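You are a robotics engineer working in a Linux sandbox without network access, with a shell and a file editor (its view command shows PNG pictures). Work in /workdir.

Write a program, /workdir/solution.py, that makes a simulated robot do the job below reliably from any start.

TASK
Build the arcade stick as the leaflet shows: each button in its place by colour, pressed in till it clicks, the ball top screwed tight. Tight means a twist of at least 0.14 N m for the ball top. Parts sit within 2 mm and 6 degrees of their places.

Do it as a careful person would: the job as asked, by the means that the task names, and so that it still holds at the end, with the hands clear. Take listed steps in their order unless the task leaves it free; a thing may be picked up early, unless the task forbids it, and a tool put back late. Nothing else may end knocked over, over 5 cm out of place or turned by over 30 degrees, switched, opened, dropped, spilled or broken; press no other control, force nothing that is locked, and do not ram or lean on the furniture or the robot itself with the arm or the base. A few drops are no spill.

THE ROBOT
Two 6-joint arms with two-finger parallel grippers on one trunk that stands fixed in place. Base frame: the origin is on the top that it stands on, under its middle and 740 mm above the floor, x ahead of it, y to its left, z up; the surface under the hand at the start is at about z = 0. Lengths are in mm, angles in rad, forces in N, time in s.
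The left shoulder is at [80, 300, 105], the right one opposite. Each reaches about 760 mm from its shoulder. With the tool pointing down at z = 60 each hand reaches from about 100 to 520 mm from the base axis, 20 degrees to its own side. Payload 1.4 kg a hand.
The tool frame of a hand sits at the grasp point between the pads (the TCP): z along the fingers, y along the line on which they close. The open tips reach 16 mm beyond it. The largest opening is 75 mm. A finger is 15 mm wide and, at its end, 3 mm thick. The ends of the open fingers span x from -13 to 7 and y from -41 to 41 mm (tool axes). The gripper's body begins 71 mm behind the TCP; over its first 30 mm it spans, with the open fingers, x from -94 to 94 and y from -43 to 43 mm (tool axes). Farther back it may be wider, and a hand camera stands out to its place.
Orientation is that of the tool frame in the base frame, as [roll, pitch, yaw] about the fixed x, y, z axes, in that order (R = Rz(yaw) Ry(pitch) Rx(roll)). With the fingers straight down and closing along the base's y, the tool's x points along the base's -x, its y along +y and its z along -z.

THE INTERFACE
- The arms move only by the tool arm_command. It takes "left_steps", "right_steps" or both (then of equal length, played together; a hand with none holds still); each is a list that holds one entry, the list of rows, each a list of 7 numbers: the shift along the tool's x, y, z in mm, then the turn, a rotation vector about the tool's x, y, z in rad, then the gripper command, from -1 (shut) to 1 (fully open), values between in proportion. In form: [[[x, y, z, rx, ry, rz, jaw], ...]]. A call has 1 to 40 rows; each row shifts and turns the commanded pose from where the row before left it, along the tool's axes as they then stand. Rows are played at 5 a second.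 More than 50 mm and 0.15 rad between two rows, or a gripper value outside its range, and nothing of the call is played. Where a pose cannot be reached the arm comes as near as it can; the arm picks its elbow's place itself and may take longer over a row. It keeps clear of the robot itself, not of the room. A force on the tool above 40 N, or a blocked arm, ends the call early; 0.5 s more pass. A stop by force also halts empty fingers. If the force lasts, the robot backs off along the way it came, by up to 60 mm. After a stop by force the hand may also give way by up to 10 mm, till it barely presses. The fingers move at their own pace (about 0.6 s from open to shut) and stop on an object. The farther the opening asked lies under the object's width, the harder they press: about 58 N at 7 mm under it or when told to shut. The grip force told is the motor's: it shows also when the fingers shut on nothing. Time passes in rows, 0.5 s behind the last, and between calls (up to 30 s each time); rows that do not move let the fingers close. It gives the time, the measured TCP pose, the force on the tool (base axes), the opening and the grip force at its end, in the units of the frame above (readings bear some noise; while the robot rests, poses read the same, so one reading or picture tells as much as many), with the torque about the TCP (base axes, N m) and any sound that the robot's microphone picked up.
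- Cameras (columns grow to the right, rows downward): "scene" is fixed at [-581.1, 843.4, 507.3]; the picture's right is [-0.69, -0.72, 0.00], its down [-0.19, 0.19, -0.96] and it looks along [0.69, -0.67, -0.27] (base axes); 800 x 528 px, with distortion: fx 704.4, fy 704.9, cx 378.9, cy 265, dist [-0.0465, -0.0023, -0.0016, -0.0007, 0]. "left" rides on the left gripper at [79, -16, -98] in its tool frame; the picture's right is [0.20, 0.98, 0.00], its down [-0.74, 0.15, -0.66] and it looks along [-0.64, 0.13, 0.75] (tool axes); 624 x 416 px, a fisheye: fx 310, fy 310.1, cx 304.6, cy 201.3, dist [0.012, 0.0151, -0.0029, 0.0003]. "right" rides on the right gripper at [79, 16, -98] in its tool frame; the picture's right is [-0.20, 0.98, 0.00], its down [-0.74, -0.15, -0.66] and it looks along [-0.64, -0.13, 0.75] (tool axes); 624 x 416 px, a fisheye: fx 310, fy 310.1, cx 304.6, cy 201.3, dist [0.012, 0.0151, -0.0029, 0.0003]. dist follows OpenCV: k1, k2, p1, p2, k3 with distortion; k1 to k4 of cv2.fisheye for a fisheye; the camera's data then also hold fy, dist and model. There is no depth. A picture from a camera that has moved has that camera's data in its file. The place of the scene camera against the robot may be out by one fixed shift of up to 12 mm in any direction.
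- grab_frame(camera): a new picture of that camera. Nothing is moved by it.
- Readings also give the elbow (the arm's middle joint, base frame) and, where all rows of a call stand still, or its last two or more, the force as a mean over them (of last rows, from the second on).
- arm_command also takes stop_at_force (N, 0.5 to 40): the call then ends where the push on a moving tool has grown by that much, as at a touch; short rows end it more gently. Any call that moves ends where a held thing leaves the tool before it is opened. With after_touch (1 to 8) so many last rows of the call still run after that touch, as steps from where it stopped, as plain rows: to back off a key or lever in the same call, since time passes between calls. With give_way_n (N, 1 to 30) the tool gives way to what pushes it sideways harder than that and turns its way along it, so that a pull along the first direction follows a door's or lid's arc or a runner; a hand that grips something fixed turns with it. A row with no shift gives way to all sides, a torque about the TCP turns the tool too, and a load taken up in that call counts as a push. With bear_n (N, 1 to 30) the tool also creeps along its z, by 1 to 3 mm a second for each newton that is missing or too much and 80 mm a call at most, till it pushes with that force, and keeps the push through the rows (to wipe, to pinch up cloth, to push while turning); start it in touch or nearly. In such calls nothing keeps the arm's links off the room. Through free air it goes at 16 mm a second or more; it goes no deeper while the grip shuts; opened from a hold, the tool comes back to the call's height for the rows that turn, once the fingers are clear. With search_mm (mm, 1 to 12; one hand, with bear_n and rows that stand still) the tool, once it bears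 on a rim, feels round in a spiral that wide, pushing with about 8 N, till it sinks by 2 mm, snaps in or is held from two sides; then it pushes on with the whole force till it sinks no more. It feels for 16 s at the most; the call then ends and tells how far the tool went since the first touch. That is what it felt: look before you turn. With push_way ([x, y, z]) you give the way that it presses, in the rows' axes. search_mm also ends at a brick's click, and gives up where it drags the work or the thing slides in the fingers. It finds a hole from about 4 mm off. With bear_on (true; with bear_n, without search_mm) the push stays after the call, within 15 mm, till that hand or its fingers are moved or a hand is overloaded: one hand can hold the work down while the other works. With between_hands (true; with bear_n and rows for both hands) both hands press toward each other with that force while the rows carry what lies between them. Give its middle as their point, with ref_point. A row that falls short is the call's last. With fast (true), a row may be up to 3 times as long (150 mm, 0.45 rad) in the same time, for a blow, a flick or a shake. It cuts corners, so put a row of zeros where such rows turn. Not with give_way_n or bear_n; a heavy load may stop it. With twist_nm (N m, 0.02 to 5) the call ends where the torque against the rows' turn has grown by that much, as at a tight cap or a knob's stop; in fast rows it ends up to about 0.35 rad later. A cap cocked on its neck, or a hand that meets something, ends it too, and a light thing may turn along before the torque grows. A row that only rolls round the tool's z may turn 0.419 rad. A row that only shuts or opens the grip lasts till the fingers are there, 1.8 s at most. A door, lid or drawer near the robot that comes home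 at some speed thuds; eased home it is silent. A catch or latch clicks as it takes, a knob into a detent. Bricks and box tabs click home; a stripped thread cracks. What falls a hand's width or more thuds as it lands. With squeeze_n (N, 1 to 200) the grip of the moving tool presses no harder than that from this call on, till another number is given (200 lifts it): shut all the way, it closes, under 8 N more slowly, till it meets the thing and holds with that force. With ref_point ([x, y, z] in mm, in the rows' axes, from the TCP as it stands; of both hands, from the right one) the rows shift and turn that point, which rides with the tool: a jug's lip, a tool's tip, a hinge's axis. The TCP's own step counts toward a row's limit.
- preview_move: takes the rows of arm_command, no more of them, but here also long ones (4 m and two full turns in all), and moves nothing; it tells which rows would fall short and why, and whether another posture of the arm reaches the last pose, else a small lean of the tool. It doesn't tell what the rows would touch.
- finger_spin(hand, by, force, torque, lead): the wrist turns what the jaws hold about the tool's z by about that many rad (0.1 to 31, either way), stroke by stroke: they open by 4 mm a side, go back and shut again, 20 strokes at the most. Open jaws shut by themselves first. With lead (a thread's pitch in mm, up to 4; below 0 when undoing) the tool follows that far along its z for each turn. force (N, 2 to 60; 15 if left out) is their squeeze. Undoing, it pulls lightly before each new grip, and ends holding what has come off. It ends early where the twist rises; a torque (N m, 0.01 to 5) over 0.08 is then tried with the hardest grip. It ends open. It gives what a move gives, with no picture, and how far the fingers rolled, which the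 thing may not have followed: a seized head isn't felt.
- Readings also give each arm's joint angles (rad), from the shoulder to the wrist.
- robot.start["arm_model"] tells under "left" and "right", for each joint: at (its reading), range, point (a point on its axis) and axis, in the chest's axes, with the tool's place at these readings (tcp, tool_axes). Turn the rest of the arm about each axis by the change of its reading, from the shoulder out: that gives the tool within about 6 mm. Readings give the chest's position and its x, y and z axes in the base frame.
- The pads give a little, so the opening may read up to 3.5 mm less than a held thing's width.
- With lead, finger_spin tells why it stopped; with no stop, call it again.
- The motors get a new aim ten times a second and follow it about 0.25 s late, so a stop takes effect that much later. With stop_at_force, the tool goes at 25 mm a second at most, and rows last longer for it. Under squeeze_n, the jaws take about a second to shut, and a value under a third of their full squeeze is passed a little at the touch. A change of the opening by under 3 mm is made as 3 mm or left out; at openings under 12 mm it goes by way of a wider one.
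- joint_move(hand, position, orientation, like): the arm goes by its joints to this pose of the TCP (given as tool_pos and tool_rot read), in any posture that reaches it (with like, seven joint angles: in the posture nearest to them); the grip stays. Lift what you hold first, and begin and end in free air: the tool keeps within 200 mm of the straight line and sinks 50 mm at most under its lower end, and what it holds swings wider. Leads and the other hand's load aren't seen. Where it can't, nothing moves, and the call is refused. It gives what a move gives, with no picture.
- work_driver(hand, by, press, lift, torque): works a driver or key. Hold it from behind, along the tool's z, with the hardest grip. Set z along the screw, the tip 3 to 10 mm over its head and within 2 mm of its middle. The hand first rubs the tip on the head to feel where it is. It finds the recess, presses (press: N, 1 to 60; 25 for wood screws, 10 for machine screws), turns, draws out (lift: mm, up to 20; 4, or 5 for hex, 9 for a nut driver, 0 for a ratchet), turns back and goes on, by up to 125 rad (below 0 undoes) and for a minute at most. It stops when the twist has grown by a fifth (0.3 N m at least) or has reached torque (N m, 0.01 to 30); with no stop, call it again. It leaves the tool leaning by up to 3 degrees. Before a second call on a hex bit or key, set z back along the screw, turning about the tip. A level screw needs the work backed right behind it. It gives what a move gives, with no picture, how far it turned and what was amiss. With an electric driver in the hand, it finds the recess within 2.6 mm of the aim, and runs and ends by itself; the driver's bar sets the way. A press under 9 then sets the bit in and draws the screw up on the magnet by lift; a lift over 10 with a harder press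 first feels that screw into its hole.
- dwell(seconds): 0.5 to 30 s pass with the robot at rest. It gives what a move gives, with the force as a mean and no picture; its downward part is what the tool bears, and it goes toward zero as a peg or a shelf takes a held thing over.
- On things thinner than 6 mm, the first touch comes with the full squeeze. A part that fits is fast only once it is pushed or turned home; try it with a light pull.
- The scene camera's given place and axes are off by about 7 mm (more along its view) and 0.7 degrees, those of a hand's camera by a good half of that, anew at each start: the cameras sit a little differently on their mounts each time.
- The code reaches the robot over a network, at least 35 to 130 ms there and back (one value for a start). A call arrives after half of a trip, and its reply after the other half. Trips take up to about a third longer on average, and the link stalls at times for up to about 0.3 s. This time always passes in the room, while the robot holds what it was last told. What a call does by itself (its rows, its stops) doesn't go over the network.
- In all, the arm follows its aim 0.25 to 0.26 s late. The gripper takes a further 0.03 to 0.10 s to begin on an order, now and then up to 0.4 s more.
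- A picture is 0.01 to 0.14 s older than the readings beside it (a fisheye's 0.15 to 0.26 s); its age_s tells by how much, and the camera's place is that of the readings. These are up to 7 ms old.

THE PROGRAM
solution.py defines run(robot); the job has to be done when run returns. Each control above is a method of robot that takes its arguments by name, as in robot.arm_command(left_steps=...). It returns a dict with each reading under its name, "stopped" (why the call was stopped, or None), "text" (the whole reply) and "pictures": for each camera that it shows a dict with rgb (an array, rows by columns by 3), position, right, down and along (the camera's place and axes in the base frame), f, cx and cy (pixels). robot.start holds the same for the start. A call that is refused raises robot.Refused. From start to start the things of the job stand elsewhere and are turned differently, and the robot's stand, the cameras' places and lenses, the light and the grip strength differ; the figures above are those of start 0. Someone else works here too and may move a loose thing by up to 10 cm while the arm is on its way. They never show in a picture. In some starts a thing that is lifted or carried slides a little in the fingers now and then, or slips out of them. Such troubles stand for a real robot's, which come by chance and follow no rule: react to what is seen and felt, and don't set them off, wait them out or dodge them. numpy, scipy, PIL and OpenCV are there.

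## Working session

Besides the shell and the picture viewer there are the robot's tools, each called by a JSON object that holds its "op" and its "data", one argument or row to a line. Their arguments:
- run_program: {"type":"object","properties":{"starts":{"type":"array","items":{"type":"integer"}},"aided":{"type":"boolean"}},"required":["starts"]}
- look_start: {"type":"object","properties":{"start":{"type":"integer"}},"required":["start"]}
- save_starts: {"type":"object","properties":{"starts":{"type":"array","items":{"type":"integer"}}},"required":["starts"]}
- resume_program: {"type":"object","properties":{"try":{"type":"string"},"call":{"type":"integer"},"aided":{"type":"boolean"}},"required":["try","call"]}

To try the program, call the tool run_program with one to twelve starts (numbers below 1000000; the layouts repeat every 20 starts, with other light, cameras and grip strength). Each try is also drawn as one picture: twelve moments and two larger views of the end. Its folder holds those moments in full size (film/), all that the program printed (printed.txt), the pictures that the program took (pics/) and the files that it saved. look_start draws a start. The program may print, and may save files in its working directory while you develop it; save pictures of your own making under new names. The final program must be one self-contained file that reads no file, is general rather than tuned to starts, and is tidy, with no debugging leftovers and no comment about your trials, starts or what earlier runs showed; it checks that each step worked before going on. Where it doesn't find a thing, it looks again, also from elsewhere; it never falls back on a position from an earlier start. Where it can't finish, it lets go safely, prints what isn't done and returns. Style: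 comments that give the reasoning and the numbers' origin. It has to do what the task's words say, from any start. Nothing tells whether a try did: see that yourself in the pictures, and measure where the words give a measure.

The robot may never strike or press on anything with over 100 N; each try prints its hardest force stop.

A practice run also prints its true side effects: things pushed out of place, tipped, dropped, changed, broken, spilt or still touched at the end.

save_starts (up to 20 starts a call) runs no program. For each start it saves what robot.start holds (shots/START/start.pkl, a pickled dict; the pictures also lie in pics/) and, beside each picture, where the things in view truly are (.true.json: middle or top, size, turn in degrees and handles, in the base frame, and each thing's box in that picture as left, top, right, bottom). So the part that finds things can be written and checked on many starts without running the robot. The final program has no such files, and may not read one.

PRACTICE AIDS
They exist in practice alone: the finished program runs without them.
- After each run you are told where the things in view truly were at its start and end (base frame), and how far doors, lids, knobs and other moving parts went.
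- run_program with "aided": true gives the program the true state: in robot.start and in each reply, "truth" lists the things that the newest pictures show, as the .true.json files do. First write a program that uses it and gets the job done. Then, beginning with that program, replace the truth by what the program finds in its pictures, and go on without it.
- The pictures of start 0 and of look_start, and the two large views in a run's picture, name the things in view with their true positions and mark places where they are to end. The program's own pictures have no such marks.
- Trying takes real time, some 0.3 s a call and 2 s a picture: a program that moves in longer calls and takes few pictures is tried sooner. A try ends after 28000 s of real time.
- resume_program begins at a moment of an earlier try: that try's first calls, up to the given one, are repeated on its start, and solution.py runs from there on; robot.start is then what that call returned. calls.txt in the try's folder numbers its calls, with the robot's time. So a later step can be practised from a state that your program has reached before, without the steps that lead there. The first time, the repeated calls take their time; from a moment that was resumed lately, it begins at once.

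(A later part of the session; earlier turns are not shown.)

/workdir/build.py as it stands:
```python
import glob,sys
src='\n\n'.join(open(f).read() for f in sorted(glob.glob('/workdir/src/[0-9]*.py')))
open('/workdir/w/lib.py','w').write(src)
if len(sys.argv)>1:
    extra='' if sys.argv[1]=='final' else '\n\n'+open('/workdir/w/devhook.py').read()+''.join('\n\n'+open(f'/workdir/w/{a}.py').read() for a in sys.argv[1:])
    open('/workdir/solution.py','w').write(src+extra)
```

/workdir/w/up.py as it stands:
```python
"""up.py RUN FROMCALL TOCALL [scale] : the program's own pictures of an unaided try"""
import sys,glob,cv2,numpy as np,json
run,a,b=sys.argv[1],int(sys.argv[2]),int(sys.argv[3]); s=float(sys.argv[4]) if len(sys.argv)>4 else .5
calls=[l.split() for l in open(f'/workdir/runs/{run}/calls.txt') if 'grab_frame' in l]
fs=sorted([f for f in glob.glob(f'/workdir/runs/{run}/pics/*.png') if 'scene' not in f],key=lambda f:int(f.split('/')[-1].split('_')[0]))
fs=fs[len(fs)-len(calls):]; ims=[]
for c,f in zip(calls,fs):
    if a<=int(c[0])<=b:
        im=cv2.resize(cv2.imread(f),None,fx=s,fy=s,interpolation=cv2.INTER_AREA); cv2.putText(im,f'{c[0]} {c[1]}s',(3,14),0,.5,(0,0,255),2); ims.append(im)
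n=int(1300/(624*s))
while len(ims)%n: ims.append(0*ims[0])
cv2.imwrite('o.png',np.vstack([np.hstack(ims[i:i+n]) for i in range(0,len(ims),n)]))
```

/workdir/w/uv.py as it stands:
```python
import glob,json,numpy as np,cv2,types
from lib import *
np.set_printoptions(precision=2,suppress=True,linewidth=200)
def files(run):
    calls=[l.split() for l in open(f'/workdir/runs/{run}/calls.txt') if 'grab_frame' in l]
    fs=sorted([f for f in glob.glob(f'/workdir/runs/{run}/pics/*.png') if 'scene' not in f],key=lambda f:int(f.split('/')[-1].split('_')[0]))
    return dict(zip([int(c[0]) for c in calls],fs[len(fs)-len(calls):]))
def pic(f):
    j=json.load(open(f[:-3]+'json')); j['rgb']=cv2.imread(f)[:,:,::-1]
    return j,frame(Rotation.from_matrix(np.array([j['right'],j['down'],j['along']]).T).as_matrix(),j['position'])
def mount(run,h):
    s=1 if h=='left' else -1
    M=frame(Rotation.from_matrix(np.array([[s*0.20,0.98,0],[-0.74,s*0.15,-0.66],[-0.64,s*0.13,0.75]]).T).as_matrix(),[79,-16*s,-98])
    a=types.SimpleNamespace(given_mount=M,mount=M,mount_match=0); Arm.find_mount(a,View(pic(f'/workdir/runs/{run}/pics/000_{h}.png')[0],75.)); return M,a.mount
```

{"op": "run_program", "data": {
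  "starts": [14],
  "aided": true
}}

```text
start 14: the program ran to its end; ended at 3 s after 36 calls; force stops 0; side effects: none; picture: runs/031_start14/film.png
truly, at the start (base frame, mm): shaft sleeve middle [144.0, 235.0, 6.0], turned 85.0 degrees; dust washer middle [195.0, 206.0, 12.0], turned -90.0 degrees; teal button middle [446.0, 197.0, 19.0], turned -97.0 degrees; yellow button middle [313.0, -285.0, 20.0], turned 43.0 degrees; red button middle [272.0, 251.0, 20.0], turned 56.0 degrees; purple button middle [257.0, -221.0, 20.0], turned 71.0 degrees; red button middle [430.0, -157.0, 20.0], turned -121.0 degrees; purple button middle [434.0, 288.0, 20.0], turned 162.0 degrees; yellow button middle [222.0, -311.0, 20.0], turned -64.0 degrees; teal button middle [325.0, 205.0, 20.0], turned 5.0 degrees; small white button middle [347.0, 304.0, 20.0], turned -153.0 degrees; small white button middle [431.0, -314.0, 20.0], turned 47.0 degrees; ball top middle [320.0, -204.0, 21.0], turned -90.0 degrees; microfibre cloth middle [285.0, 462.0, 15.0], its own corners [[369.0, 430.0, 9.0], [307.0, 485.0, 1.0], [165.0, 510.0, 1.0], [307.0, 359.0, 1.0]], 26% lying open; arcade stick case middle [300.0, -14.0, 48.0], turned -90.0 degrees; arcade kit mat middle [300.0, -14.0, 7.0], turned -90.0 degrees
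truly, at the end (base frame, mm): shaft sleeve middle [144.0, 235.0, 6.0], turned 85.0 degrees; dust washer middle [195.0, 206.0, 12.0], turned -90.0 degrees; teal button middle [446.0, 197.0, 19.0], turned -97.0 degrees; yellow button middle [313.0, -285.0, 20.0], turned 43.0 degrees; red button middle [272.0, 251.0, 20.0], turned 56.0 degrees; purple button middle [257.0, -221.0, 20.0], turned 71.0 degrees; red button middle [430.0, -157.0, 20.0], turned -121.0 degrees; purple button middle [434.0, 288.0, 20.0], turned 162.0 degrees; yellow button middle [222.0, -311.0, 20.0], turned -64.0 degrees; teal button middle [325.0, 205.0, 20.0], turned 5.0 degrees; small white button middle [347.0, 304.0, 20.0], turned -153.0 degrees; small white button middle [431.0, -314.0, 20.0], turned 47.0 degrees; ball top middle [320.0, -204.0, 21.0], turned -90.0 degrees; microfibre cloth middle [285.0, 462.0, 15.0], its own corners [[369.0, 430.0, 9.0], [307.0, 485.0, 1.0], [165.0, 510.0, 1.0], [307.0, 359.0, 1.0]], 26% lying open; arcade stick case middle [300.0, -14.0, 48.0], turned -90.0 degrees; arcade kit mat middle [300.0, -14.0, 7.0], turned -90.0 degrees
rt by 28.0 mm and 0.297 rad; no clear posture reaches the last pose from here; it does with the tool turned by [0.035, 0.227, 0.14] rad about the base axes)
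left [120, 252, 8] 315 1.0 left hand would fall short: row 14, 15, 16, 17, 18 (row 14: the arm would meet the robot's body; short by 28.0 mm and 0.297 rad; another posture of the arm reaches the last pose)
left [120, 252, 8] 315 1.2 left hand would fall short: row 9, 10, 11, 12, 14, 15, 16, 17, 18 (row 9: joint 4 at its end (1 is at the shoulder); short by 10.0 mm and 0.017 rad; another posture of the arm reaches the last pose)
right [101, 265, 8] 135 -1.2 right hand would fall short: row 10, 11, 12, 13, 14, 15, 16, 17, 18 (row 10: the arm would meet the other arm; short by 23.0 mm and 0.07 rad; no clear posture reaches the last pose from here)
right [101, 265, 8] 135 -1.0 right hand would fall short: row 10, 11, 12, 13, 14, 15, 16, 17, 18 (row 10: the arm would meet the other arm; short by 46.0 mm and 0.14 rad; no clear posture reaches the last pose from here)
right [101, 265, 8] 135 -0.8 right hand would fall short: row 10, 11, 12, 13, 14, 15, 16, 17, 18 (row 10: the arm would meet the other arm; short by 80.0 mm and 0.244 rad; no clear posture reaches the last pose from here)
right [101, 265, 8] 135 -0.6 right hand would fall short: row 9, 10, 11, 12, 13, 14, 15, 16, 17, 18 (row 9: the arm would meet the other arm; short by 37.0 mm and 0.122 rad; no clear posture reaches the last pose from here)
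right [120, 252, 8] 135 -1.2 right hand would fall short: row 13, 14, 15, 16, 17, 18 (row 13: the arm would meet the robot's body; short by 4.0 mm and 0.0 rad; no clear posture reaches the last pose from here; it does with the tool turned by [-0.07, 0.07, 0.244] rad about the base axes)
right [120, 252, 8] 135 -1.0 right hand would fall short: row 10, 11, 12, 13, 14, 15, 16, 17, 18 (row 10: the arm would meet the other arm; short by 22.0 mm and 0.07 rad; no clear posture reaches the last pose from here; it does with the tool turned by [0.122, 0.401, 0.314] rad about the 
right [120, 252, 8] 135 -0.8 right hand would fall short: row 10, 11, 12, 13, 14, 15, 16, 17, 18 (row 10: the arm would meet the other arm; short by 60.0 mm and 0.192 rad; no clear posture reaches the last pose from here)
right [120, 252, 8] 135 -0.6 right hand would fall short: row 9, 10, 11, 12, 13, 14, 15, 16, 17, 18 (row 9: the arm would meet the other arm; short by 5.0 mm and 0.017 rad; no clear posture reaches the last pose from here)
```

```bash
cd /workdir; python3 build.py final; cmp solution.py /tmp/solution_030.py && echo restored
```

```text
restored
```

```bash
cd /workdir; cmp solution.py /tmp/solution_030.py && echo restored; grep '^left' runs/031_start14/printed.txt | sed 's/left hand would fall short/short/; s/the arm would meet/meets/; s/no clear posture reaches the last pose from here/none/; s/ rad about the base axes//' | cut -c1-210
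```

```text
restored
left [101, 265, 8] 135 0.4 short: row 3, 4, 5, 6, 7, 8, 9, 10, 11, 12, 13, 14, 15, 16, 17, 18 (row 3: joint 4 at its end (1 is at the shoulder); short by 23.0 mm and 0.087 rad; none)
left [101, 265, 8] 135 0.6 short: row 3, 4, 5, 6, 7, 8, 9, 10, 11, 12, 13, 14, 15, 16, 17, 18 (row 3: joint 4 at its end (1 is at the shoulder); short by 20.0 mm and 0.07 rad; none)
left [101, 265, 8] 135 0.8 short: row 4, 5, 6, 7, 8, 9, 10, 11, 12, 13, 14, 15, 16, 17, 18 (row 4: joint 4 at its end (1 is at the shoulder); short by 61.0 mm and 0.244 rad; none)
left [101, 265, 8] 135 1.0 short: row 4, 5, 6, 7, 8, 9, 10, 11, 12, 13, 14, 15, 16, 17, 18 (row 4: joint 4 at its end (1 is at the shoulder); short by 40.0 mm and 0.175 rad; none)
left [101, 265, 8] 135 1.2 short: row 4, 5, 6, 7, 8, 9, 10, 11, 12, 13, 14, 15, 16, 17, 18 (row 4: joint 4 at its end (1 is at the shoulder); short by 7.0 mm and 0.035 rad; none)
left [101, 265, 8] 315 -0.4 short: row 10, 11, 12, 13, 14, 15, 16, 17, 18 (row 10: meets the robot's body; short by 13.0 mm and 0.035 rad; none)
left [101, 265, 8] 315 -0.2 short: row 10, 11, 12, 13, 14, 15, 16, 17, 18 (row 10: meets the robot's body; short by 14.0 mm and 0.052 rad; none)
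left [101, 265, 8] 315 -0.0 short: row 10, 11, 12, 13, 14, 15, 16, 17, 18 (row 10: meets the robot's body; short by 15.0 mm and 0.052 rad; none)
left [101, 265, 8] 315 0.2 short: row 10, 11, 12, 13, 14, 15, 16, 17, 18 (row 10: meets the robot's body; short by 14.0 mm and 0.052 rad; none)
left [101, 265, 8] 315 0.4 short: row 10, 11, 12, 13, 14, 15, 16, 17, 18 (row 10: meets the robot's body; short by 13.0 mm and 0.052 rad; none)
left [101, 265, 8] 315 0.6 short: row 10, 11, 12, 13, 14, 15, 16, 17, 18 (row 10: meets the robot's body; short by 12.0 mm and 0.035 rad; none)
left [101, 265, 8] 315 0.8 short: row 10, 11, 12, 13, 14, 15, 16, 17, 18 (row 10: meets the robot's body; short by 3.0 mm and 0.017 rad; none)
left [101, 265, 8] 315 1.0 short: row 9, 10, 11, 12, 13, 14, 15, 16, 17, 18 (row 9: joint 4 at its end (1 is at the shoulder); short by 20.0 mm and 0.052 rad; none; it does with the tool turned by [0.367, 0.367
left [101, 265, 8] 315 1.2 short: row 7, 8, 9, 10, 11, 12, 13, 14, 15, 16, 17, 18 (row 7: joint 4 at its end (1 is at the shoulder); short by 11.0 mm and 0.035 rad; none; it does with the tool turned by [0.087,
left [120, 252, 8] 135 0.6 short: row 3, 4, 5, 6, 7, 8, 9, 10, 11, 12, 13, 14, 15, 16, 17, 18 (row 3: joint 4 at its end (1 is at the shoulder); short by 33.0 mm and 0.122 rad; none)
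left [120, 252, 8] 135 0.8 short: row 3, 4, 5, 6, 7, 8, 9, 10, 11, 12, 13, 14, 15, 16, 17, 18 (row 3: joint 4 at its end (1 is at the shoulder); short by 22.0 mm and 0.087 rad; none)
left [120, 252, 8] 135 1.0 short: row 4, 5, 6, 7, 8, 9, 10, 11, 12, 13, 14, 15, 16, 17, 18 (row 4: joint 4 at its end (1 is at the shoulder); short by 49.0 mm and 0.209 rad; none)
left [120, 252, 8] 135 1.2 short: row 4, 5, 6, 7, 8, 9, 10, 11, 12, 13, 14, 15, 16, 17, 18 (row 4: joint 4 at its end (1 is at the shoulder); short by 10.0 mm and 0.052 rad; none)
left [120, 252, 8] 315 -0.6 short: row 11, 12, 13, 14, 15, 16, 17, 18 (row 11: meets the robot's body; short by 22.0 mm and 0.017 rad; none)
left [120, 252, 8] 315 -0.4 short: row 10, 11, 12, 13, 14, 15, 16, 17, 18 (row 10: meets the robot's body; short by 7.0 mm and 0.035 rad; none)
left [120, 252, 8] 315 -0.2 short: row 10, 11, 12, 13, 14, 15, 16, 17, 18 (row 10: meets the robot's body; short by 7.0 mm and 0.035 rad; none)
left [120, 252, 8] 315 -0.0 short: row 10, 11, 12, 13, 14, 15, 16, 17, 18 (row 10: meets the robot's body; short by 6.0 mm and 0.017 rad; none)
left [120, 252, 8] 315 0.2 short: row 10, 11, 12, 13, 14, 15, 16, 17, 18 (row 10: meets the robot's body; short by 3.0 mm and 0.017 rad; none)
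left [120, 252, 8] 315 0.4 short: row 11, 12, 13, 14, 15, 16, 17, 18 (row 11: meets the robot's body; short by 24.0 mm and 0.192 rad; none)
left [120, 252, 8] 315 0.6 short: row 11, 12, 13, 14, 15, 16, 17, 18 (row 11: meets the robot's body; short by 14.0 mm and 0.14 rad; none; it does with the tool turned by [0.367, 0.367, 0.0] rad about the base
left [120, 252, 8] 315 0.8 short: row 14, 15, 16, 17, 18 (row 14: meets the robot's body; short by 28.0 mm and 0.297 rad; none; it does with the tool turned by [0.035, 0.227, 0.14])
left [120, 252, 8] 315 1.0 short: row 14, 15, 16, 17, 18 (row 14: meets the robot's body; short by 28.0 mm and 0.297 rad; another posture of the arm reaches the last pose)
left [120, 252, 8] 315 1.2 short: row 9, 10, 11, 12, 14, 15, 16, 17, 18 (row 9: joint 4 at its end (1 is at the shoulder); short by 10.0 mm and 0.017 rad; another posture of the arm reaches the last pose)
```

```bash
cd /workdir; cmp solution.py /tmp/solution_030.py && echo same; cat runs/030_start987608/printed.txt; wc -l runs/030_start987608/calls.txt; cd w; python3 up.py 030_start987608 312 400 0.4
```

```text
same
shaft sleeve: it is not seen in its place; trying again
The arcade stick is built.
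593 runs/030_start987608/calls.txt
```

View /workdir/w/o.png

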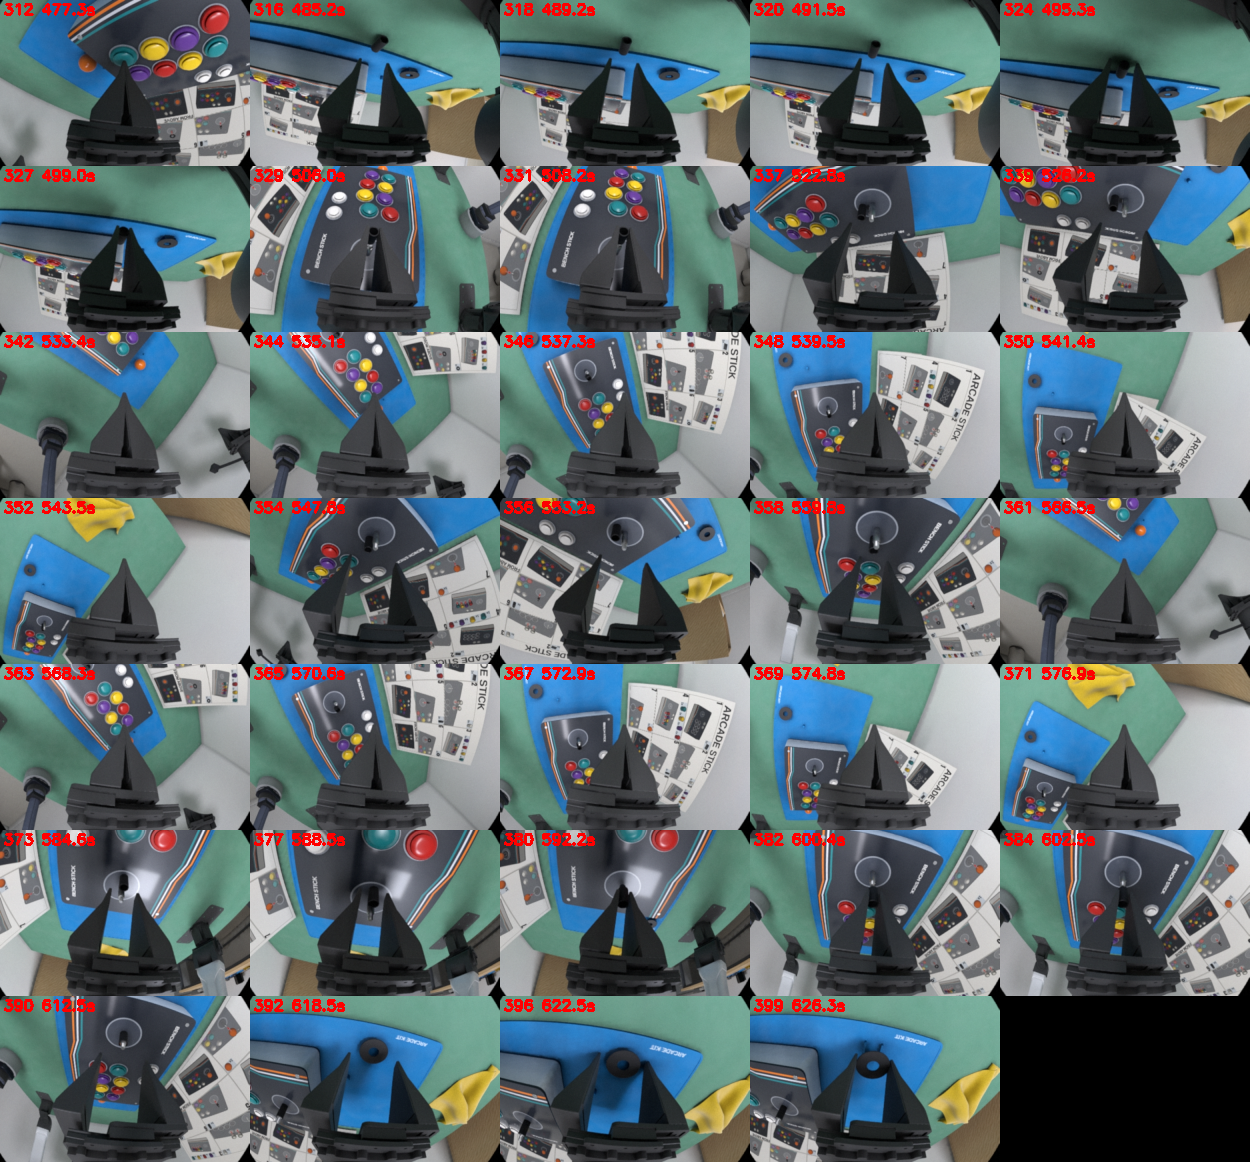

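```bash
cd /workdir/w; python3 - <<'E'
from uv import *
d=files('030_start987608'); ims=[]
for c in (324,327,329,331,337,339):
    im=cv2.imread(d[c]); im=np.uint8(255*(im/255.)**0.55)[70:310,200:410]; im=cv2.resize(im,None,fx=2,fy=2,interpolation=cv2.INTER_CUBIC); cv2.putText(im,str(c),(3,14),0,.5,(0,0,255),2); ims.append(im)
cv2.imwrite('o2.png',np.vstack([np.hstack(ims[:3]),np.hstack(ims[3:])]))
E
```

```text
(no output)
```

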